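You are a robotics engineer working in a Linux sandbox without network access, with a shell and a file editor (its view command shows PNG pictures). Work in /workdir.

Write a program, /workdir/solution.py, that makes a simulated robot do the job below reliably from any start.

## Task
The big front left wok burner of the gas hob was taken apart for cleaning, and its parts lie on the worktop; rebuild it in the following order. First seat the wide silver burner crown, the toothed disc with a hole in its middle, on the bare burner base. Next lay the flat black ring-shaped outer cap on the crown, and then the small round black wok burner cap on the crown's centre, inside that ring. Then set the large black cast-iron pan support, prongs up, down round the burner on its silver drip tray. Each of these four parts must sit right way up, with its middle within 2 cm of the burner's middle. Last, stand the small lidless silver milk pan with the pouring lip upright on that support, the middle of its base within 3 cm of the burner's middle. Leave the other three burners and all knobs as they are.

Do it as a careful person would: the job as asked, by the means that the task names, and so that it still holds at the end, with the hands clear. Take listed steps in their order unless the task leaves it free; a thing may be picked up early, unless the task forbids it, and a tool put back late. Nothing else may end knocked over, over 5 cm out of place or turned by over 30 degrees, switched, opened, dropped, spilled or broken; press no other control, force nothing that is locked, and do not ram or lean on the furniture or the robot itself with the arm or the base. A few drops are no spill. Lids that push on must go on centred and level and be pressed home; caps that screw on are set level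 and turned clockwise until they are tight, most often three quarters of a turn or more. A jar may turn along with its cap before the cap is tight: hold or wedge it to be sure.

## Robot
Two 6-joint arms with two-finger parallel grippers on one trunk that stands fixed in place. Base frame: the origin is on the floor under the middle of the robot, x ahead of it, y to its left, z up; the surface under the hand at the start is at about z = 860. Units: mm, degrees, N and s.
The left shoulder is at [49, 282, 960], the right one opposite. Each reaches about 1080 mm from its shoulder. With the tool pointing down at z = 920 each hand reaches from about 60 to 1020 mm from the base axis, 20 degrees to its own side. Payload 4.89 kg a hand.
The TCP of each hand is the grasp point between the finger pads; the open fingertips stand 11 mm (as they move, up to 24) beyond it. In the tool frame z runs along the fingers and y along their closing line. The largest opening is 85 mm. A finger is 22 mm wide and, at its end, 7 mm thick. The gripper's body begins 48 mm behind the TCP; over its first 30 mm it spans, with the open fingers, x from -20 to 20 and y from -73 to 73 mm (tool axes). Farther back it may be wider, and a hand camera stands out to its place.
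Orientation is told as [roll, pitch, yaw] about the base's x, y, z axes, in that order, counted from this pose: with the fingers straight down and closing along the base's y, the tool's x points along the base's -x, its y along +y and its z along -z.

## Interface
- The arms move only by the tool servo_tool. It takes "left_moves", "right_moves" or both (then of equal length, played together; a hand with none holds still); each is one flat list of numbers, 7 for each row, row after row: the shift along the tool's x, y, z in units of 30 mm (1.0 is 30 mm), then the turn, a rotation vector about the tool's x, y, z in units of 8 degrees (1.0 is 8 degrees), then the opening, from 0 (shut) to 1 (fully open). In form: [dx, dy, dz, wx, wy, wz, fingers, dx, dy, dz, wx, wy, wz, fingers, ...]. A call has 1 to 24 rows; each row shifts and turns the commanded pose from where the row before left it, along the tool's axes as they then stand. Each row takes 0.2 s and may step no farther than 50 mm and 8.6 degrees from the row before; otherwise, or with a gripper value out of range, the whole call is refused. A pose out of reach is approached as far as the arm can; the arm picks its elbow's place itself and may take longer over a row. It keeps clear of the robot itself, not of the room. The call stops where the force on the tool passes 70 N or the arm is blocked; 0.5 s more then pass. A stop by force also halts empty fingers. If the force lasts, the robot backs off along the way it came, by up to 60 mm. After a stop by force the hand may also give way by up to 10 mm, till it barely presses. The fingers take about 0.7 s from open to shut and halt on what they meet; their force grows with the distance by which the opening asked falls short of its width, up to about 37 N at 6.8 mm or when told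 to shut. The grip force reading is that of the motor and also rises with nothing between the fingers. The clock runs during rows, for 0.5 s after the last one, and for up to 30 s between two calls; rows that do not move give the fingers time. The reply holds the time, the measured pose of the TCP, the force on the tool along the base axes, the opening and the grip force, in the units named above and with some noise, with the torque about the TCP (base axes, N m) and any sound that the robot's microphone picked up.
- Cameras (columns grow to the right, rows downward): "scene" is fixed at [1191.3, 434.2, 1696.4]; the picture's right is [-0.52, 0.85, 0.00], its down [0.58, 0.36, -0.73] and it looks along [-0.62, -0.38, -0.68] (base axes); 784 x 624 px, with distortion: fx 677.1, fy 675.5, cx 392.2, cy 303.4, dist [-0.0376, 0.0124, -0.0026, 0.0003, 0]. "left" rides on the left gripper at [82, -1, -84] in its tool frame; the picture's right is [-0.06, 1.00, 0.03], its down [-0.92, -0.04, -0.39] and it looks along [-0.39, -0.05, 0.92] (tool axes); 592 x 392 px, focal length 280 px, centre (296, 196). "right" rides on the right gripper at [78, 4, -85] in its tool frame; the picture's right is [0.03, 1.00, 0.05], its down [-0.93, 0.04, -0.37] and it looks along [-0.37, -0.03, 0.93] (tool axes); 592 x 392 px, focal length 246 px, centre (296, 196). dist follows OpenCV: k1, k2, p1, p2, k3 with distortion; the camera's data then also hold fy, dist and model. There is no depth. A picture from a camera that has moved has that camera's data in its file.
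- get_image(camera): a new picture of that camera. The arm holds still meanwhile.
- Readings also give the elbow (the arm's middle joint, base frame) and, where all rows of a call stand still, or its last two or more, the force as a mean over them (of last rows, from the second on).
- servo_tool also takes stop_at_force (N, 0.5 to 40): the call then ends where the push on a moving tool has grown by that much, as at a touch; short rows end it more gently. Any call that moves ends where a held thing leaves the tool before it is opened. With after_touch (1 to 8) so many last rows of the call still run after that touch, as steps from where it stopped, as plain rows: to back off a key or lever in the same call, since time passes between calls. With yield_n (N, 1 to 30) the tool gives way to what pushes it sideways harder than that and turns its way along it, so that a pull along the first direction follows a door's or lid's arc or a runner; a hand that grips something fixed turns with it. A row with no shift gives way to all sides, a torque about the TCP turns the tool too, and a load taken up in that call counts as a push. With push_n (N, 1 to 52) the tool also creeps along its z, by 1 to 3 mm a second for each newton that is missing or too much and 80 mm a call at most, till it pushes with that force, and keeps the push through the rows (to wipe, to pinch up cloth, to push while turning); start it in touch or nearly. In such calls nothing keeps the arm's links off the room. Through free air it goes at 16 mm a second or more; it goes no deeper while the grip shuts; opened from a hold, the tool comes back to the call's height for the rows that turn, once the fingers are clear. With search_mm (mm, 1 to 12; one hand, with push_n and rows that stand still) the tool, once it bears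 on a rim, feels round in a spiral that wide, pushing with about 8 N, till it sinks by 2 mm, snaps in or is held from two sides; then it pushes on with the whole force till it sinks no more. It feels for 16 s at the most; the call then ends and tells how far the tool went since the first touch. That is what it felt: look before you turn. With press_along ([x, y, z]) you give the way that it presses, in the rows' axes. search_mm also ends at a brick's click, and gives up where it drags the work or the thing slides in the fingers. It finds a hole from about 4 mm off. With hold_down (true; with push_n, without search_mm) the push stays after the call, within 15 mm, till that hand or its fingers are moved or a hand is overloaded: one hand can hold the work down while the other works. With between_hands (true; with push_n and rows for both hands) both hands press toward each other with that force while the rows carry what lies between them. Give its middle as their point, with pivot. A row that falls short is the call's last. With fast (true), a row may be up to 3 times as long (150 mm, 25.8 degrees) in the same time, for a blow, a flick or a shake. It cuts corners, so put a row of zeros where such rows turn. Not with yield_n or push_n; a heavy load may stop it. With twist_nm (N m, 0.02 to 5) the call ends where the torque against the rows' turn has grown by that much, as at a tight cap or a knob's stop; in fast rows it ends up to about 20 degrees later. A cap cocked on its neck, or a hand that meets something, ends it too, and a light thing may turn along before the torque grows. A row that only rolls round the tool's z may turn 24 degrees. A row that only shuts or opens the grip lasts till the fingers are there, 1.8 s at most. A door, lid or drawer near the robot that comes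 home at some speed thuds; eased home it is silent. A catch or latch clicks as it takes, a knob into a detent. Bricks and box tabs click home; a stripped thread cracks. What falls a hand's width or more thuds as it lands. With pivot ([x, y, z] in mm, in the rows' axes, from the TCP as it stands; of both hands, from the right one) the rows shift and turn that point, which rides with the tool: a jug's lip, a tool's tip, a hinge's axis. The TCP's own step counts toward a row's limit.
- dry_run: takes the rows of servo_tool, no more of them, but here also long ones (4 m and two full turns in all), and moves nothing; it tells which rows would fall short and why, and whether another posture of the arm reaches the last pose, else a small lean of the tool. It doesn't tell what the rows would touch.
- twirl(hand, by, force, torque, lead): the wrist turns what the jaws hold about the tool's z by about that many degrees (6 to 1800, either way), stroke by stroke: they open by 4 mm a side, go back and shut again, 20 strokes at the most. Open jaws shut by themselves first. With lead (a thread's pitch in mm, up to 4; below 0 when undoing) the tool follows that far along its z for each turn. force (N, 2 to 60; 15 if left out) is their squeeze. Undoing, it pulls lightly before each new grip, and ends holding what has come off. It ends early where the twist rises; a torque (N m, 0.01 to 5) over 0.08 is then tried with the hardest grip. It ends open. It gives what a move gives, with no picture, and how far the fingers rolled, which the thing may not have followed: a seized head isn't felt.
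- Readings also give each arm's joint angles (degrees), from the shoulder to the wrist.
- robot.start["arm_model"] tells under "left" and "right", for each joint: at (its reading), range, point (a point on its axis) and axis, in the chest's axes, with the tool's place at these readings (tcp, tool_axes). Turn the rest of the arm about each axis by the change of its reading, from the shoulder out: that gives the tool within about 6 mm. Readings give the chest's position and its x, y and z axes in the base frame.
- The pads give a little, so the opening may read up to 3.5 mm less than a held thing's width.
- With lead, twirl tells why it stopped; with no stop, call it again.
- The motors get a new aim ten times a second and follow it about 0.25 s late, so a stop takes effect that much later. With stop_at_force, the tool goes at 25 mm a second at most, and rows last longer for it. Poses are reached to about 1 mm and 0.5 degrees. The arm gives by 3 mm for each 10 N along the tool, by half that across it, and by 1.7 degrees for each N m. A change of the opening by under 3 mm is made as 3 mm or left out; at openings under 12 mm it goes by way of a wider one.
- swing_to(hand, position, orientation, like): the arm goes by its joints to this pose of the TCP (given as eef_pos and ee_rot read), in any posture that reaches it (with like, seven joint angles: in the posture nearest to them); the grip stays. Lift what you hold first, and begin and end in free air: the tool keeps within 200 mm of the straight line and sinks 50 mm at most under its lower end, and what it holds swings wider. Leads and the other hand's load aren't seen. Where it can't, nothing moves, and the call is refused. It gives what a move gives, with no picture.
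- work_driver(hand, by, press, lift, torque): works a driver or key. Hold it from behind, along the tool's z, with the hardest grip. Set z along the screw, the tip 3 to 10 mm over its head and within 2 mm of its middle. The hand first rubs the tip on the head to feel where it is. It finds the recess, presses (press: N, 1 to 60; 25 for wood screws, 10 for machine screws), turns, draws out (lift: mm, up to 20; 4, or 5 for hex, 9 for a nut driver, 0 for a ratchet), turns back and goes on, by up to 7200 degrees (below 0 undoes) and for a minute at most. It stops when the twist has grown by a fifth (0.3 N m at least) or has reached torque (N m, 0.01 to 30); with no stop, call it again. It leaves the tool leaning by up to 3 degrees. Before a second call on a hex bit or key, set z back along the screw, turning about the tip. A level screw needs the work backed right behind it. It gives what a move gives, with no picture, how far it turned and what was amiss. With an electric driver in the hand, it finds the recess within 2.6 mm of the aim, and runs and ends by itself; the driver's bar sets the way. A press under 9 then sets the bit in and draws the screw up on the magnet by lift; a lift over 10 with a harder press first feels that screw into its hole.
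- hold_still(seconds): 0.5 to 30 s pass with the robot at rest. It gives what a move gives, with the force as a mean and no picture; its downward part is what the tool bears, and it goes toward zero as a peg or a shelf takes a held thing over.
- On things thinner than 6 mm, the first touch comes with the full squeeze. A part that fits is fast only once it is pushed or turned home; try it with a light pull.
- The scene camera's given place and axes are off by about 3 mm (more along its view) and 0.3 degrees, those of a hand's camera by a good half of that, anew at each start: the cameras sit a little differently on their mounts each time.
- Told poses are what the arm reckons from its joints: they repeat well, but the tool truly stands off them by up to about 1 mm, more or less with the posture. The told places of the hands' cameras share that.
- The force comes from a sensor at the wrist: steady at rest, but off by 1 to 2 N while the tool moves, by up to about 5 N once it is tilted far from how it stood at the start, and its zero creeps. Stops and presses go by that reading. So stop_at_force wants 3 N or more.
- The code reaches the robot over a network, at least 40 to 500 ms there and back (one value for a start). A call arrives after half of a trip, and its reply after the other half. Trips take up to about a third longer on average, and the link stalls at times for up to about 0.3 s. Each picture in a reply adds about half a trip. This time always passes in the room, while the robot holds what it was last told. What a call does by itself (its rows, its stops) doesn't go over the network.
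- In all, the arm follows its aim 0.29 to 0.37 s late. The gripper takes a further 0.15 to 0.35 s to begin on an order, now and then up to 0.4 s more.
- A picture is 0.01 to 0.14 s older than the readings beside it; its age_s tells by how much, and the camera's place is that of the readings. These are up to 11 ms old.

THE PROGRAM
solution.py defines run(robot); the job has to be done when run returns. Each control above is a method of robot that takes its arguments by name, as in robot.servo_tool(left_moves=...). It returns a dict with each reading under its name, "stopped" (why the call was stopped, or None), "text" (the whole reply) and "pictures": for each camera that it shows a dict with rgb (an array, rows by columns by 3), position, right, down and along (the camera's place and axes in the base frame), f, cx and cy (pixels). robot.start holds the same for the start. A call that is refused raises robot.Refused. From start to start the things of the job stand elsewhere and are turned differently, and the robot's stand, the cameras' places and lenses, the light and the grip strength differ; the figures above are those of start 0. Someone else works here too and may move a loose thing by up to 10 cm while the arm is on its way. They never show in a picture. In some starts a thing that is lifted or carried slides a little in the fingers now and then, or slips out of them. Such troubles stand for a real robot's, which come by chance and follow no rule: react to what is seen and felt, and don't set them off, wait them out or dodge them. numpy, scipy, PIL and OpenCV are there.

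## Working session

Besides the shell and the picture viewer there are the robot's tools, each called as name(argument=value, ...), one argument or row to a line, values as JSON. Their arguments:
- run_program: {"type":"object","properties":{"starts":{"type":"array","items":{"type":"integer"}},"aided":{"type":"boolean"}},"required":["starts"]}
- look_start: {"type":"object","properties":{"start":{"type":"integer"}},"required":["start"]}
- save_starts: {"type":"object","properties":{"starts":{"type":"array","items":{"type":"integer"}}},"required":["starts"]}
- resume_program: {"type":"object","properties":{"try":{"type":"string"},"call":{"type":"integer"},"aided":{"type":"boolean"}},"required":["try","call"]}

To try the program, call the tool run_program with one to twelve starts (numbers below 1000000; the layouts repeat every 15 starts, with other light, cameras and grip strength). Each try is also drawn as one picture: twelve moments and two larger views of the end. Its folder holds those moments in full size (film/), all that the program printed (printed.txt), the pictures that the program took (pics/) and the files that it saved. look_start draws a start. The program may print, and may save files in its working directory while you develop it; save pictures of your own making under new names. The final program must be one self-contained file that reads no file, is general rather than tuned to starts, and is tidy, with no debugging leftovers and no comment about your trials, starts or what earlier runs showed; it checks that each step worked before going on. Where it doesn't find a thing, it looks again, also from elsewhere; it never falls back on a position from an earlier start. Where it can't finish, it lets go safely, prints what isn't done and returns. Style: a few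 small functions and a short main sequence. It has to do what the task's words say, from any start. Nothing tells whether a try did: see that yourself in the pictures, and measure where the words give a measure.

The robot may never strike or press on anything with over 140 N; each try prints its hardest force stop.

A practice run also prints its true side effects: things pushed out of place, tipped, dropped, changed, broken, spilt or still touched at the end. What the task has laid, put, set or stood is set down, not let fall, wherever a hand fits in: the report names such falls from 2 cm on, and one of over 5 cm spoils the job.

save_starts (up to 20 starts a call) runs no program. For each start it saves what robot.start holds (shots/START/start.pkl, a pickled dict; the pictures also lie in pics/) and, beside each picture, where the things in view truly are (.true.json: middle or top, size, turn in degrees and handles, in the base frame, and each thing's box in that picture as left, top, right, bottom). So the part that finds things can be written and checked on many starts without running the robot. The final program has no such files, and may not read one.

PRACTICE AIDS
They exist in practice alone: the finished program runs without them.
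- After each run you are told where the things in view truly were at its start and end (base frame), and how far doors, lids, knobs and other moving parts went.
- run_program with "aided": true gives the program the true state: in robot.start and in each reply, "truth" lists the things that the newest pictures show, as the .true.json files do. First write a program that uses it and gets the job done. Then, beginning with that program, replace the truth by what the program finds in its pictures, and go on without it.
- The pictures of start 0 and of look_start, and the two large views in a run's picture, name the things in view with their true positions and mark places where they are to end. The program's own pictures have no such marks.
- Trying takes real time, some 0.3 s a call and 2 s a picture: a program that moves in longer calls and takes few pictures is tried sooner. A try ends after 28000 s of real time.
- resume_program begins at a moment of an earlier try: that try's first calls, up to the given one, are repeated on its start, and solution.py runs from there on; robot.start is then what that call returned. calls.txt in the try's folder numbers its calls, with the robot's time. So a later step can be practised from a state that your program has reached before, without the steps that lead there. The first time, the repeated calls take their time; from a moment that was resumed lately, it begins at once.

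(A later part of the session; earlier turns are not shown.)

```bash
cd /workdir && cat dev/main.py
```

```text
"""Rebuilds the wok burner (crown, ring cap, centre cap, pan support) and stands the milk pan on it.

Things are found and measured by fitting models of their edges to the hand cameras' pictures.
Each one is measured again in the hand, lowered by touch and checked by eye before the next is fetched.
Units: mm, degrees, N.
"""
import itertools
from dataclasses import dataclass, field

import cv2
import numpy as np
from scipy.spatial.transform import Rotation

UP = np.array([0.0, 0.0, 1.0])
FINGERS_DOWN = np.diag([-1.0, 1.0, -1.0])
FULLY_OPEN = 85.0
BURNER_HEIGHT = 70  # top of the burner base above the worktop


class Unfinished(Exception):
    """The job cannot go on."""


# ---------------------------------------------------------------- geometry

def heading(degrees):
    angle = np.radians(degrees)
    return np.stack([np.cos(angle), np.sin(angle), 0 * angle], -1)


def bearing(vector):
    return np.degrees(np.arctan2(vector[1], vector[0]))


def across(vector):
    """Horizontal length."""
    return np.hypot(vector[0], vector[1])


def turn(vector):
    return Rotation.from_rotvec(vector, degrees=True).as_matrix()


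def turn_vector(axes):
    return Rotation.from_matrix(axes).as_rotvec(degrees=True)


def grid(spans, pitches):
    """All shifts within the given spans along x, y and z."""
    return np.stack(np.meshgrid(*(np.arange(-s, s + 0.1, p) for s, p in zip(spans, pitches))), -1).reshape(-1, 3)


class Pose:
    """Place, axes and relative size of a thing. Calling it maps points from the thing's own frame."""

    def __init__(self, point=(0, 0, 0), axes=np.eye(3), size=1.0):
        self.point, self.axes, self.size = np.array(point, float), axes, size

    def __call__(self, points):
        return self.size * np.asarray(points) @ self.axes.T + self.point

    def __matmul__(self, other):
        return Pose(self.axes @ other.point + self.point, self.axes @ other.axes, other.size)

    def __add__(self, shift):
        return Pose(self.point + shift, self.axes, self.size)

    def inverse(self):
        return Pose(-self.point @ self.axes, self.axes.T)

    def turned(self, vector):
        return Pose(self.point, self.axes @ turn(vector), self.size)

    def changed(self, by):
        """Shifted, turned and resized (in percent) by these seven numbers."""
        return Pose(self.point + by[:3], self.axes @ turn(by[3:6]), self.size + by[6] / 100)

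    @property
    def tilt(self):
        return np.degrees(np.arctan2(across(self.axes[:, 2]), self.axes[2, 2]))


# ---------------------------------------------------------------- models
# An edge is a row of: point, direction, the side it shows to (zero: all) and 1 if it is lighter inside.

def circle(radius, height, shows=0, light=0, arc=(0, 360)):
    out = heading(np.arange(*arc, 4.0))
    return np.c_[out * radius + UP * height, np.cross(UP, out), out * shows, np.full(len(out), light)]


def line(start, end, count, shows=(0, 0, 0), light=0):
    way = np.subtract(end, start) / np.linalg.norm(np.subtract(end, start))
    return np.c_[np.linspace(start, end, count + 2)[1:-1], np.tile([*way, *shows, light], (count, 1))]


def bar(start, end, count, shows=(0, 0, 0)):
    """Both flanks of something that runs outward along x."""
    return np.vstack([line(np.multiply(start, [1, s, 1]), np.multiply(end, [1, s, 1]), count, shows) for s in (1, -1)])


def fourfold(edges):
    turned = [(edges[:, :9].reshape(-1, 3) @ turn(UP * angle)).reshape(-1, 9) for angle in (0, 90, 180, 270)]
    return np.c_[np.vstack(turned), np.tile(edges[:, 9], 4)]


def finger_strip(y):
    """The light flank of an open finger, in the tool frame."""
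    corners = [(10.5, y - 2.65, -26.4), (10.5, y + 2.65, -26.4), (10.5, y + 2.65, 8.2), (10.5, y - 2.65, 8.2)]
    return np.vstack([line(corners[i - 1], corners[i], 8, light=1) for i in range(4)])


def finger_length(gap):
    """How far the fingertips stand beyond the TCP."""
    return np.interp(gap, [12, 24, 35, 45, 60, 70, 85], [24.2, 23.8, 22.9, 21.7, 18.8, 16.2, 10.7])


@dataclass(frozen=True)
class Grip:
    radius: float  # the point between the pads: out from the part's middle
    height: float  # and above its foot
    depth: float  # how far the fingertips reach past that point
    width: float
    opening: float
    sides: tuple = tuple(range(0, 360, 15))
    twists: tuple = (90, -90)
    leans: tuple = (0, 5, -5, 10, -10, 15, -15, 20, -20)

    def tool(self, twist, lean, size):
        """The tool's pose in the part's frame."""
        axes = turn(UP * twist) @ turn([0, -lean, 0]) @ FINGERS_DOWN
        spot = size * np.array([self.radius, 0, self.height])
        return Pose(spot - axes[:, 2] * (finger_length(self.width) - self.depth), axes)


@dataclass(frozen=True, eq=False)
class Part:
    name: str
    radius: float
    height: float
    rims: np.ndarray  # its round edges
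    face: np.ndarray  # where its colour shows
    silver: bool
    marks: np.ndarray = field(default_factory=lambda: np.zeros((0, 10)))  # the edges that tell its turn
    grip: Grip = None
    seat: float = 0  # its foot above the burner base when in place
    rest: float = 0  # the fingers meet the crown this far before it is seated
    touch: float = 4  # the force at which it has arrived
    play: float = 3  # how far off its seat's middle it may be

    @property
    def edges(self):
        return np.vstack([self.rims, self.marks])


FINGERS = np.vstack([finger_strip(47), finger_strip(-47)])
BASE = Part("burner base", 96, 4, silver=True, face=circle(80, -8),
            rims=np.vstack([circle(95.5, -7.3, light=1), circle(69.3, -2.3, -1), circle(52.4, 0.5, -1)]))
CROWN = Part("crown", 56, 28, silver=True, face=circle(42, 12),
             rims=np.vstack([circle(55.5, 18.5), circle(18.6, 24), circle(29.9, 24, -1)]),
             marks=fourfold(np.vstack([bar((30.5, 2.1, 27), (35.5, 2.1, 27), 3, shows=(-1, 0, 0)),
                                       line((35, -2, 27), (35, 2, 27), 3, shows=(-1, 0, 0))])),
             grip=Grip(36.5, 15, 8, 37.5, 58, twists=(-90,)), touch=5)
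RING = Part("ring cap", 60, 5, silver=False, face=circle(48, 4),
            rims=np.vstack([circle(59.1, 0, 1), circle(59.1, 3.8, -1), circle(37, 4.3)]),
            grip=Grip(47.3, 2, 1.3, 24.5, 42, leans=(0, 4, -4, 8, -8)), seat=17, rest=7)
CAP = Part("centre cap", 30, 9, silver=False, face=circle(24, 8), rims=circle(30, 7),
           grip=Grip(0, 6, 2.7, 59.7, 73), seat=19.5)
SUPPORT = Part("pan support", 106, 56, silver=False, face=circle(83, 14),
               rims=np.vstack([circle(93, 9.3, 1), circle(92.8, 12, -1), circle(73, 14.6)]),
               marks=fourfold(bar((49, 3, 55.6), (106, 3, 55.6), 10)),
               grip=Grip(77.5, 50, 9, 57.5, 78, sides=(0, 90, 180, 270)), seat=-12, touch=9, play=5)
PAN = Part("milk pan", 90, 72, silver=True, face=circle(45, 71), rims=circle(69.3, 71, light=1, arc=(-60, 240)),
           marks=np.vstack([line((-34, -60.5, 71), (-10, -74, 71), 5), line((10, -74, 71), (34, -60.5, 71), 5),
                            bar((74, 9.5, 54), (90, 9.5, 58), 8), bar((110, 12, 63), (165, 15.5, 77), 8),
                            bar((165, 15.6, 77), (205, 15.6, 87), 6)]),
           grip=Grip(103, 61, 21, 24.8, 55, sides=(0,), twists=(0,), leans=(-38,)), seat=43.5, touch=7, play=12)
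PARTS = (CROWN, RING, CAP, SUPPORT, PAN)


# ---------------------------------------------------------------- seeing

def sample(image, pixels, how=cv2.INTER_LINEAR):
    values = cv2.remap(image, np.float32(pixels).reshape(len(pixels), -1, 2), None, how)
    return values.reshape(pixels.shape[:-1] + image.shape[2:])


class View:
    """A picture from a hand camera, with the means to compare edge models with it."""

    def __init__(self, picture):
        self.eye = np.array(picture["position"], float)
        self.axes = np.array([picture[name] for name in ("right", "down", "along")])
        self.focal, self.middle = picture["f"], np.array([picture["cx"], picture["cy"]]) - 0.5
        self.grey = cv2.GaussianBlur(np.float32(picture["rgb"]).mean(2), (0, 0), 0.7)
        self.clear = np.ones_like(self.grey)
        rows, columns = np.indices(self.grey.shape)
        dx, dy = (cv2.Sobel(self.grey, cv2.CV_32F, i, 1 - i, scale=1 / 8) for i in (1, 0))
        dz = -(dx * (columns - self.middle[0]) + dy * (rows - self.middle[1])) / self.focal
        slope = np.dstack([dx, dy, dz]) @ (self.axes @ [1, 1j, 0])
        grain = slope ** 2 / (abs(slope) ** 2 + 9)  # edge direction in the level plane, as a doubled angle
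        self.grain = cv2.GaussianBlur(np.float32(np.dstack([grain.real, grain.imag])), (0, 0), 0.7)

    def project(self, points):
        seen = (points - self.eye) @ self.axes.T
        return self.middle + self.focal * seen[..., :2] / np.maximum(seen[..., 2:], 1)

    def hide_fingers(self, tool, gap):
        tip, pad = finger_length(gap), gap / 2
        sections = [(12, pad + 9, tip + 2), (13, pad + 11, tip - 36), (16, pad + 24, tip - 42), (22, 75, -62)]
        for side, first in itertools.product((1, -1), range(3)):
            corners = [(s * x, side * y, z) for x, outer, z in sections[first:first + 2]
                       for y in (pad - 1, outer) for s in (1, -1)]
            cv2.fillConvexPoly(self.clear, cv2.convexHull(np.int32(self.project(tool(corners)))), 0)
        self.grain *= self.clear[..., None]

    def facing(self, edges, pose):
        return edges[np.sum(edges[:, 6:9] @ pose.axes.T * (self.eye - pose(edges[:, :3])), 1) >= 0]

    def agreement(self, edges, pose, shifts=np.zeros((1, 3))):
        """For each shift of the pose, how well the picture's edges run along the model's (at most 1)."""
        edges = self.facing(edges, pose)
        grain = -(edges[:, 3:6] @ pose.axes.T @ [1, 1j, 0]) ** 2
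        weights, points = np.c_[grain.real, grain.imag].ravel() / len(edges), pose(edges[:, :3])
        return np.concatenate([sample(self.grain, self.project(points + some[:, None])).reshape(len(some), -1) @ weights
                               for some in np.array_split(shifts, len(shifts) // 1000 + 1)])

    def match(self, edges, pose, reach):
        """The model's edge points in view, their normals, the miss to the picture's edges and how clear those are."""
        edges = self.facing(edges, pose)
        pixels = self.project(pose(edges[:, :3]))
        along = self.project(pose(edges[:, :3] + edges[:, 3:6])) - pixels
        along /= np.linalg.norm(along, axis=1, keepdims=True) + 1e-9
        normals = along[:, ::-1] * [-1, 1]
        steps = np.arange(-2 * reach - 1, 2 * reach + 1.1, 0.25)
        spots = pixels[:, None] + steps[:, None] * normals[:, None]
        grey = np.mean([sample(self.grey, spots + k * along[:, None], cv2.INTER_CUBIC) for k in (-1.5, 0, 1.5)], 0)
        fall = (grey[:, :-4] - grey[:, 4:]) * (sample(self.clear, spots)[:, 2:-2] > 0.99)
        fall = np.where(edges[:, 9:], np.maximum(fall, 0), abs(fall))
        peaks = fall[:, 1:-1] * (fall[:, 1:-1] > fall[:, :-2]) * (fall[:, 1:-1] >= fall[:, 2:])
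        best = np.argmax(peaks * np.exp(-0.5 * (steps[3:-3] / reach) ** 2), 1)
        power = peaks[np.arange(len(best)), best] ** 2
        shown = sample(self.clear, pixels) > 0.99
        return edges[shown, :3], normals[shown], steps[3:-3][best][shown], (power / (power + 9))[shown]

    def shows_colour(self, part, pose):
        """Whether the picture is as light or as dark there as this part."""
        pixels = self.project(pose(part.face[:, :3]))
        grey = sample(self.grey, pixels)[sample(self.clear, pixels) > 0.99]
        if len(grey) < 10:
            return False
        lightness = np.median(grey) / np.percentile(self.grey[self.clear > 0], 35)
        return lightness > 1.6 if part.silver else lightness < 2.3


def fit(views, edges, guess, doubt, reaches=(3, 2, 1.5, 1, 1)):
    """Refines a pose, given its doubt in place, tilt, yaw and size. Also gives the share of edges confirmed."""
    stiffness = (np.repeat(doubt, [3, 2, 1, 1]) + 1e-6) ** -2
    change = np.zeros(7)
    for reach in reaches:
        pose, nudged = guess.changed(change), [guess.changed(change + 0.01 * d) for d in np.eye(7)]
        terms, shares = [], []
        for view in views:
            points, normals, miss, clarity = view.match(edges, pose, reach)
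            moves = np.array([view.project(other(points)) for other in nudged]) - view.project(pose(points))
            terms.append((np.sum(moves * normals, 2).T / 0.01, miss, clarity))
            shares.append(clarity @ (abs(miss) < 0.8) / max(len(miss), len(edges) / 4))
        slopes, miss, clarity = map(np.concatenate, zip(*terms))
        step = np.zeros(7)
        for width in (2 * reach, reach, reach / 2, reach / 2):
            weighted = slopes.T * clarity / (1 + ((miss - slopes @ step) / width) ** 2) ** 2
            step = np.linalg.solve(weighted @ slopes + np.diag(stiffness), weighted @ miss - stiffness * change)
        change += step
    return guess.changed(change), min(shares)


def best_guesses(views, edges, guesses, shifts=np.zeros((1, 3))):
    """The guesses, each moved by the shift that suits it most, best first."""
    scores = np.array([sum(view.agreement(edges, guess, shifts) for view in views) for guess in guesses])
    return [guesses[i] + shifts[scores[i].argmax()] for i in np.argsort(-scores.max(1))]


def sightings(views, part, heights):
    """Places between these heights where at least two of the views show the part, likeliest first."""
    found = []
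    for view in views:
        middle = view.eye + view.axes[2] * (np.mean(heights) - view.eye[2]) / view.axes[2, 2] - [50, 0, 0]
        shifts = grid((230, 400, np.ptp(heights) / 2), (4, 4, 28))
        scores, pixels = view.agreement(part.rims[::3], Pose(middle), shifts), view.project(middle + shifts)
        for _ in range(4):
            best = scores.argmax()
            scores[np.linalg.norm(pixels - pixels[best], axis=1) < 20] = -1
            pose = fit([view], part.rims, Pose(middle + shifts[best]), (20, 2, 0, 0))[0]
            marks = [other.agreement(part.rims, pose, grid((8, 8, 0), (2, 2, 1))).max() * other.shows_colour(part, pose)
                     for other in views]
            found.append((sorted(marks)[-2], pose))
    return [pose for mark, pose in sorted(found, key=lambda item: -item[0]) if mark > 0.3]


def measure(views, part, guess, size_doubt=0):
    """The part's pose in close views, or None if they do not show it near the guess."""
    leaning = [guess.turned(heading(side) * tilt) for side in range(0, 360, 60) for tilt in (12, 24)]
    fits = []
    for pose in [guess] + best_guesses(views, part.rims[::3], [guess] + leaning, grid((24, 24, 20), (2, 2, 4)))[:3]:
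        pose = fit(views, part.edges, pose, (10, 10, 0, size_doubt))[0]
        if len(part.marks):
            pose = best_guesses(views, part.marks, [pose.turned(UP * yaw) for yaw in range(360)])[0]
        fits.append(fit(views, part.edges, pose, (10, 10, 2, size_doubt), (1.5, 1, 1)))
< truncated lines 309-317 >
...0, 6), (0.75, 1, 1.5)) @ tool.axes.T)[:3]
    fits = [fit([view], part.edges, guess, (3, 1.5, 2, 0), (4, 3, 2, 1.5, 1, 1)) for guess in [tool @ held, *guesses]]
    pose, share = max(fits, key=lambda item: item[1] + 0.06 * (item is fits[0]))
    return tool.inverse() @ pose if share > 0.45 else None


# ---------------------------------------------------------------- moving

class Hand:
    def __init__(self, robot, side):
        self.robot, self.side, self.state = robot, side, robot.start
        self.base = np.add(robot.start["arm_model"][side]["point"][0], robot.start["chest position"])
        self.home = Pose([380, 560 * np.sign(self.base[1]), 1230], FINGERS_DOWN)
        self.opening = FULLY_OPEN
        self.camera_errors = []

    def read(self, name):
        return np.array(self.state[f"{self.side}_{name}"])

    @property
    def pose(self):
        axes = Rotation.from_euler("xyz", self.read("ee_rot"), degrees=True).as_matrix()
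        return Pose(self.read("eef_pos"), axes @ FINGERS_DOWN)

    def holds(self, part):
        return self.opening == 0 and abs(self.read("finger_gap") - part.grip.width) < 6

    def posture(self, pose):
        """The bearing of the arm's plane, its stretch and the wrist's roll at this pose."""
        wrist = pose.point - 242 * pose.axes[:, 2] - self.base
        plane = bearing(wrist) + np.sign(self.base[1]) * np.degrees(np.arcsin(min(1, 134 / across(wrist))))
        link = np.cross(pose.axes[:, 2], heading(plane + 90))
        link /= np.linalg.norm(link)
        forearm = wrist - 100 * link
        return plane, np.hypot(forearm @ heading(plane), forearm[2]), bearing(-link @ pose.axes)

    def strain(self, pose):
        """How awkward a pose is for this arm; infinite where it is out of reach."""
        _, stretch, roll = self.posture(pose)
        if not (300 < stretch < 811 and abs(roll) < 160):
            return np.inf
        return 0.3 * max(0, stretch - 780) + 0.03 * abs(roll) + 0.2 * max(0, abs(roll) - 100)

    def drawn_in(self, pose):
        """The pose, brought toward the shoulder as far as the arm's length demands."""
        while self.posture(pose)[1] > 812:
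            pose += -3 * heading(bearing(pose.point - self.base))
        return pose

    def send(self, rows, **stop):
        for first in range(0, len(rows), 24):
            moves = [float(value) for row in rows[first:first + 24] for value in (*row, self.opening / FULLY_OPEN)]
            self.state = self.robot.servo_tool(**{f"{self.side}_moves": moves}, **stop)
            if self.state["stopped"]:
                return False
        return True

    def go(self, goal, step=40.0, **stop):
        """Moves in a straight line, rolling the way that the wrist can. False if it was stopped."""
        start, yaws, leans = self.pose, [], []
        for pose in (start, goal):
            plane = self.posture(pose)[0]
            yaws.append(plane + (bearing(pose.axes[:, 1]) - plane + 90) % 360 - 180)
            leans.append(turn_vector(turn(-UP * yaws[-1]) @ pose.axes @ FINGERS_DOWN))
        way, angle = goal.point - start.point, abs(yaws[1] - yaws[0]) + np.linalg.norm(leans[1] - leans[0])
        count = int(max(np.linalg.norm(way) / step, angle / 8)) + 1
        axes = [turn(UP * yaw) @ turn(lean) @ FINGERS_DOWN
                for yaw, lean in zip(np.linspace(*yaws, count + 1), np.linspace(*leans, count + 1))]
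        rows = [[*(way @ now / count / 30), *(turn_vector(now.T @ then) / 8)] for now, then in zip(axes, axes[1:])]
        return self.send(rows + [[0] * 6], **stop)

    def set_fingers(self, opening):
        self.opening = min(float(opening), FULLY_OPEN)
        self.send([[0] * 6])

    def park(self):
        if across(self.pose.point - self.home.point) > 20:
            self.go(self.home)

    def look(self):
        """Takes a picture. The open fingers in it tell how far the camera sits off its given place."""
        view = View(self.robot.get_image(camera=self.side)["pictures"][self.side])
        tool, gap = self.pose, self.read("finger_gap")
        if gap > FULLY_OPEN - 1:
            seen = fit([view], FINGERS, tool, (4, 0, 0, 0), (12, 8, 5, 3, 2, 1.5))[0]
            self.camera_errors.append((tool.point - seen.point) @ tool.axes)
        view.eye += tool.axes @ np.median(self.camera_errors, axis=0)
        view.hide_fingers(tool, gap)
        return view

    def look_at(self, point, distance, aside=0):
        """Takes a picture of a point from as straight above it as the arm reaches."""
        for lean in range(0, 50, 2):
            axes = turn(heading(bearing(point - self.base) - 90) * lean) @ FINGERS_DOWN
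            pose = Pose(point - axes @ [80 - distance / 4, aside, distance - 84], axes)
            if self.posture(pose)[1] < 800:
                break
        self.opening = FULLY_OPEN
        self.go(self.drawn_in(pose))
        return self.look()


def crowding(tool, grip, obstacles):
    """How near the fingers, knuckles and camera come to obstacles, each given as its top's middle and its radius."""
    tip = finger_length(grip.width)
    balls = [((80, 0, -84), 50)]
    for side in (1, -1):
        balls += [((0, side * (grip.width / 2 + 4), tip), 24), ((0, side * (grip.opening / 2 + 15), tip - 60), 30)]
    depth = 0
    for (middle, size), (top, radius) in itertools.product(balls, obstacles):
        apart = tool(middle) - top
        depth += max(0, size - np.hypot(max(0, across(apart) - radius), max(0, apart[2])))
    return depth


@dataclass
class Plan:
    hand: Hand
    start: Pose  # the part, turned so that its x points to where it is gripped
    goal: Pose
    grip: Pose  # the tool in that frame


# ---------------------------------------------------------------- the job

class Job:
    STATIONS = ((530, -470), (530, -170), (800, -140), (530, 460), (840, 340), (840, 100), (530, 150))

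    def __init__(self, robot):
        self.hands = [Hand(robot, "left"), Hand(robot, "right")]
        self.worktop = 860.0
        self.views, self.sighted = [], {}
        self.placed = {}
        self.origins = {}
        self.bumps = []

    def use(self, hand):
        """Gets the other hand out of this one's way."""
        for other in self.hands:
            if other is not hand:
                other.park()
        return hand

    def hand_near(self, point):
        return self.use(min(self.hands, key=lambda hand: across(point - hand.base)))

    def survey(self, shift):
        points = [np.array([x, y, self.worktop]) + shift for x, y in self.STATIONS]
        self.views, self.sighted = [self.hand_near(point).look_at(point, 440) for point in points], {}

    def candidates(self, part):
        """Where the last survey shows the part, leaving out its likes on the other burners."""
        if part not in self.sighted and self.views:
            heights = (42, 98) if part is BASE else (0, 84)
            self.sighted[part] = [pose for pose in sightings(self.views, part, self.worktop + np.array(heights))
                                  if part is BASE or pose.point[2] < self.worktop + 80
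                                  or across(pose.point - self.placed[BASE].point) < 160]
        return self.sighted.get(part, [])

    def close_views(self, part, point):
        hand = self.hand_near(point)
        distance = max(2.3 * part.radius + part.height, self.worktop + 240 - point[2])
        return [hand.look_at(point, distance, aside * distance) for aside in (-0.23, 0.23)]

    def find(self, part):
        """Measures the part from close by, surveying afresh and from elsewhere when it is not where it seemed."""
        for attempt in range(5):
            if attempt or not self.views:
                self.survey(heading(140 * attempt) * 15 * attempt)
            likeliest = self.candidates(part)[:1]
            others = [pose for pose in self.candidates(part) if across(pose.point - likeliest[0].point) > 40]
            for guess in likeliest + others[:attempt]:
                pose = measure(self.close_views(part, guess.point), part, guess, size_doubt=2)
                if pose:
                    return pose
        raise Unfinished(f"the {part.name} was not found")

    def find_burner(self):
        self.placed[BASE] = self.find(BASE)
        self.worktop = self.placed[BASE].point[2] - BURNER_HEIGHT

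    def seat(self, part):
        """Where the part belongs: centred on the part that locates it."""
        under = self.placed[{RING: CROWN, CAP: CROWN, PAN: SUPPORT}.get(part, BASE)]
        base = self.placed[BASE]
        return Pose([*under.point[:2], base.point[2] + part.seat * base.size])

    def is_seated(self, part, pose):
        off = pose.point - self.seat(part).point
        return across(off) < part.play and abs(off[2]) < 0.6 * part.play + 0.7 and pose.tilt < 2.2

    def obstacles(self, part):
        loose = [(pose.point + UP * other.height, other.radius) for other in PARTS
                 if other is not part and other not in self.placed for pose in self.candidates(other)[:1]]
        lugs = self.placed[CROWN](heading(np.arange(0, 360, 90)) * 33 + UP * 28) if CROWN in self.placed else []
        return loose + [(lug, 3) for lug in lugs] + [(bump, 5) for bump in self.bumps]

    def hover(self, goal):
        """The pose above a goal at which a carried part clears all that is on the burner."""
        return goal + UP * max(20, self.worktop + BURNER_HEIGHT + 44 - goal.point[2])

    def plan(self, part, start, goal):
        """The easiest way for one hand to take the part from start to goal, or None."""
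        obstacles, grip, best = self.obstacles(part), part.grip, (np.inf, None)
        starts = [start.turned(UP * side) for side in grip.sides]
        goals = [goal.turned(UP * side) for side in range(0, 360, 10)]
        for hand, twist, lean in itertools.product(self.hands, grip.twists, grip.leans):
            tool = grip.tool(twist, lean, start.size)
            takes = [hand.strain(pose @ tool + UP * 30) + 3 * crowding(pose @ tool, grip, obstacles)
                     - 2 * grip.radius * pose.axes[2, 0] for pose in starts]
            puts = [hand.strain(self.hover(pose) @ tool) + 3 * crowding(pose @ tool, grip, obstacles) for pose in goals]
            cost = min(takes) + min(puts) + 20 * abs(lean / grip.leans[-1]) + 30 * (hand is not self.hands[0])
            if cost < best[0]:
                best = cost, Plan(hand, starts[np.argmin(takes)], goals[np.argmin(puts)], tool)
        return best[1]

    def withdraw(self, hand):
        """Lets go with little opening and takes the hand up and clear."""
        if hand.opening == 0:
            hand.set_fingers(hand.read("finger_gap") + 8)
        hand.go(hand.drawn_in(hand.pose + UP * 30), step=8)
        hand.go(hand.drawn_in(hand.pose + UP * max(30, self.worktop + 150 - hand.pose.point[2])))

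    def take(self, part, plan):
        """Grips the part if it still lies where it was measured."""
        hand, grasp = self.use(plan.hand), plan.start @ plan.grip
        hand.go(hand.drawn_in(grasp + UP * 115))
        hand.go(hand.drawn_in(grasp + UP * 75))
        pose, share = fit([hand.look()], part.edges, plan.start, (3, 0.5, 0.5, 0))
        if share < 0.45 or np.linalg.norm(pose.point - plan.start.point) > 3.5:
            return False
        grasp += (pose.point - plan.start.point) * [1, 1, 0]
        hand.opening = part.grip.opening
        hand.go(grasp + UP * 30, step=5, stop_at_force=6) and hand.go(grasp + UP * 8, step=4, stop_at_force=5)
        if hand.pose.point[2] - grasp.point[2] < 10:
            if not hand.go(grasp + UP * (-5 if part is RING else 0), step=1.2, stop_at_force=4):
                growth = finger_length(part.grip.width) - finger_length(part.grip.opening)
                hand.go(hand.pose + UP * (growth + 0.3))
        if hand.pose.point[2] - grasp.point[2] > 6:
            self.bumps.append(hand.pose([0, 0, finger_length(hand.opening)]) + plan.start.axes[:, 0] * hand.opening / 2)
            return False
        hand.set_fingers(0)
        return hand.holds(part)

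    def carry(self, plan):
        """Lifts the part and brings it over its goal, going onto the hob from the front, clear of the knobs."""
        hand, over = plan.hand, self.hover(plan.goal)
        lifted = plan.start + UP * max(35, over.point[2] + 12 - plan.start.point[2])
        route = [(hand.pose + UP * 20, 6), (lifted @ plan.grip, 20)]
        way = over.point - lifted.point
        if way[0] > 200 and abs(way[1]) > 100:
            route.append((over @ plan.grip + [-min(way[0], 260), -80 * np.sign(way[1]), 12], 30))
        return all(hand.go(hand.drawn_in(pose), step) for pose, step in route + [(over @ plan.grip, 25)])

    def set_down(self, part, plan):
        """Centres the part by eye and lowers it by touch, trying nearby spots while it stops short of its goal."""
        hand, held = plan.hand, plan.grip.inverse() @ Pose(size=plan.start.size)
        for shift in [UP * 0] * 2 + [heading(side) * 1.3 for side in (0, 120, 240, 60, 180, 300)] + [UP * 0]:
            held = measure_held(hand.look(), part, hand.pose, held) or held
            tool = (plan.goal + shift + UP * part.rest) @ held.inverse()
            hand.go(tool + UP * max(12, hand.pose.point[2] - tool.point[2]), step=10)
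            if hand.go(tool + UP * 10, step=4, stop_at_force=part.touch):
                hand.go(tool + UP * -6, step=1.2, stop_at_force=part.touch)
            if not hand.holds(part) or hand.pose.point[2] - tool.point[2] < 2.2:
                return
            hand.go(hand.pose + UP * 10, step=5)
        hand.go(tool + UP * -6, step=1.2, stop_at_force=part.touch)

    def move(self, part, plan):
        """True if the part stayed in the hand until it was set down."""
        if self.take(part, plan) and self.carry(plan):
            self.set_down(part, plan)
        arrived = plan.hand.holds(part)
        self.withdraw(plan.hand)
        return arrived

    def install(self, part):
        pose = None
        for _ in range(10):
            pose = pose or self.find(part)
            if self.is_seated(part, pose):
                self.placed[part], self.bumps = pose, []
                return
            plan = self.plan(part, pose, self.seat(part))
            if not plan:
                raise Unfinished(f"the {part.name} is out of reach")
            pose = None
            if self.move(part, plan):
                pose = measure(self.close_views(part, plan.goal.point), part, plan.goal)
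            if not pose:
                self.views, self.sighted = [], {}
        raise Unfinished(f"the {part.name} could not be seated")


def run(robot):
    job = Job(robot)
    try:
        job.find_burner()
        for part in PARTS:
            job.install(part)
    except (Unfinished, robot.Refused) as trouble:
        print(f"Stopped: {trouble}. Not in place:", ", ".join(part.name for part in PARTS if part not in job.placed))
    for hand in job.hands:
        hand.park()
```

```bash
cd /workdir && cat dev/dbg.py dev/mk.sh dev/ed.py dev/draw.py dev/data.py; ls runs | tail -30
```

```text
# ======== development wrapper
import json as _json, time as _time
np.set_printoptions(precision=1, suppress=True, linewidth=200)
_S = dict(n=0, truth={}, t=0)
_TN = {'crown':('wok burner crown',14.2),'ring cap':('ring-shaped outer burner cap',2.1),'centre cap':('wok burner cap',4.5),'pan support':('large pan support',27.8),'milk pan':('milk pan',49.2),'burner base':('wok burner base',0)}
def _log(*a):
    with open('log.txt', 'a') as f: print('%5.0f' % _S['t'], *a, file=f)
def _p(p): return None if p is None else '%s tilt %.1f yaw %.0f size %.3f' % (p.point, p.tilt, bearing(p.axes[:, 0]), p.size)
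def _true(part):
    t = _S['truth'].get(_TN[part.name][0])
    if not t: return ''
    c = np.array(t.get('centre', t.get('top'))) - UP * _TN[part.name][1]
    if part is PAN: c += -heading(t['yaw']) * 76 + heading(t['yaw'] + 90) * 3
    return '| TRUE %s tilt %s yaw %s' % (c, t.get('tilt'), t.get('yaw'))
class _R:
    def __init__(s, r): s.r = r
    def __getattr__(s, k): return getattr(s.r, k)
    def get_image(s, camera):
        r = s.r.get_image(camera=camera); _S['pic'] = r['pictures'][camera]
        t = r.get('truth') or []; t = t['things'] if isinstance(t, dict) else t
        _S['truth'] = {x['name']: x for x in t}; return r
def _wrap(owner, name, after):
    f = globals()[name] if owner is None else getattr(owner, name)
    def g(*a, **k):
        _S['fits'] = [] if name.startswith('measure') else _S.get('fits', [])
        r = f(*a, **k); after(r, *a, **k); return r
    if owner is None: globals()[name] = g
    else: setattr(owner, name, g)
def _look(v, h):
    _S['n'] += 1; v.n = _S['n']
    np.savez_compressed('v%03d.npz' % v.n, meta=_json.dumps(dict(tag='', side=h.side, truth=list(_S['truth'].values()), gap=float(h.read('finger_gap')))), tcp=h.pose.point, axes=h.pose.axes, eye=v.eye, **_S['pic'])
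def _send(ok, h, rows, **k):
    _S['t'] = h.state['time_s']
    if not ok: _log('     stop', h.state['stopped'][11:75], h.pose.point, 'F', h.read('ft_force'), 'gap', h.read('finger_gap'))
def _go(ok, h, goal, *a, **k):
    e = h.pose.point - goal.point
    if ok and np.linalg.norm(e) > 2.5: _log('     SHORT', e)
    if k.get('step') == 1.2: _log('     slow end - aim', e, 'F', h.read('ft_force'))
def _rec(kind, **k):
    with open('cases.jsonl', 'a') as f: print(_json.dumps(dict(kind=kind, **{a: ([b.point.tolist(), b.axes.tolist(), b.size] if isinstance(b, Pose) else b) for a, b in k.items()})), file=f)
_sh = lambda n: ' '.join('%.2f' % s for s in _S['fits'][-n:])
_wrap(Hand, 'look', _look); _wrap(Hand, 'send', _send); _wrap(Hand, 'go', _go)
def _fit(r, views, edges, guess, doubt, *a):
    _S['fits'].append(r[1])
    if doubt == (3, 0.5, 0.5, 0): _log('   pre v%d' % views[0].n, r[0].point - guess.point, '%.2f' % r[1])
_wrap(None, 'fit', _fit)
_wrap(None, 'sightings', lambda r, v, part, h: (_log(' sighted v%d' % v[0].n, part.name, *[p.point.round() for p in r[:5]]), _rec('sight', views=[x.n for x in v], part=part.name, heights=list(h))))
_wrap(None, 'measure', lambda r, v, part, g, **k: (_log(' measure v%d' % v[0].n, part.name, _p(r), 'sh %.2f' % max(_S['fits'][1::2]), _true(part)), _rec('measure', views=[x.n for x in v], part=part.name, guess=g, result=r, **k)))
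_wrap(None, 'measure_held', lambda r, v, part, tool, held: (_log('   held v%d' % v.n, _p(r and tool @ r), 'slid', r and r.point - held.point, r and turn_vector(r.axes @ held.axes.T), 'sh', _sh(4), _true(part)), _rec('held', views=[v.n], part=part.name, tool=tool, held=held, result=r)))
_wrap(Job, 'plan', lambda r, j, part, s, g: _log(' plan', part.name, r and (r.hand.side, 'sides %.0f %.0f lean %.0f twist %.0f' % (bearing(r.start.axes[:, 0]), bearing(r.goal.axes[:, 0]), 180 - r.grip.tilt, bearing(r.grip.axes[:, 1]) - 90)), 'goal', g.point))
_wrap(Job, 'take', lambda r, j, part, p: _log('   take', r, 'gap', p.hand.read('finger_gap'), 'N', p.hand.read('finger_force'), 'off', p.hand.pose.point - (p.start @ p.grip).point))
_wrap(Job, 'is_seated', lambda r, j, part, p: across(p.point - j.seat(part).point) < 40 and _log('SEATED' if r else 'NOT SEATED', part.name, p.point - j.seat(part).point, 'tilt %.1f' % p.tilt))
_run = run
def run(robot):
    _run(_R(robot)); print('end', _S['t'], 's,', _S['n'], 'pictures')
#!/bin/sh
cd /workdir && cat dev/main.py dev/dbg.py > solution.py && python -c "import solution"
def sub(*pairs,f='/workdir/dev/main.py'):
    s=open(f).read()
    for a,b in zip(pairs[::2],pairs[1::2]):
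        assert s.count(a)==1,(s.count(a),a)
        s=s.replace(a,b)
    open(f,'w').write(s)
def block(start,end,new,f='/workdir/dev/main.py'):
    s=open(f).read(); a=s.index(start); b=s.index(end,a+1) if end else len(s)
    open(f,'w').write(s[:a]+new+s[b:])
import main as m, numpy as np, cv2
from vis import save
def crop(v,rgb,edges,pose,size=400,mg=14,g=0.7,others=()):
    e=v.facing(edges,pose); p=v.project(pose(e[:,:3]))
    lo=np.maximum(p.min(0),0)-mg; hi=np.minimum(p.max(0),[592,392])+mg; s=size/max(hi-lo)
    M=np.array([[s,0,-lo[0]*s],[0,s,-lo[1]*s]])
    im=cv2.warpAffine((255*(rgb/255.)**g).astype(np.uint8),M,(size,size),flags=cv2.INTER_CUBIC)
    pts,n,miss,cl=v.match(edges,pose,1)
    for q,mi,c in zip(v.project(pose(pts)),miss,cl): cv2.circle(im,tuple(int(round(x*16)) for x in (q-lo)*s),14,(0,255,0) if abs(mi)<0.8 and c>0.4 else (255,0,0),-1,cv2.LINE_AA,4)
    for P in others:
        for q in v.project(P(e[::2,:3])): cv2.circle(im,tuple(int(round(x*16)) for x in (q-lo)*s),10,(0,150,255),-1,cv2.LINE_AA,4)
    return im
import numpy as np,glob,json
def loadv(f):
    d=np.load(f); c={k:(d[k] if d[k].ndim else d[k].item()) for k in d.files}; m=json.loads(c.pop('meta')); t=m.get('truth') or []; t=t['things'] if isinstance(t,dict) else t
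    c.update(m); c['T']={x['name']:x for x in t}; c['file']=f; return c
def tags(run):
    return [(f,json.loads(str(np.load(f)['meta']))['tag']) for f in sorted(glob.glob(f'{run}/v*.npz'))]
def pick(run,tag): return [loadv(f) for f,t in tags(run) if t.startswith(tag)]
002_start0
003_start0
004_start0
005_start0
005_start1
005_start2
006_start0
006_start1
006_start10
006_start12
006_start2
006_start3
006_start4
006_start5
006_start6
006_start7
006_start8
006_start9
007_start0
007_start7
008_start0
008_start7
```

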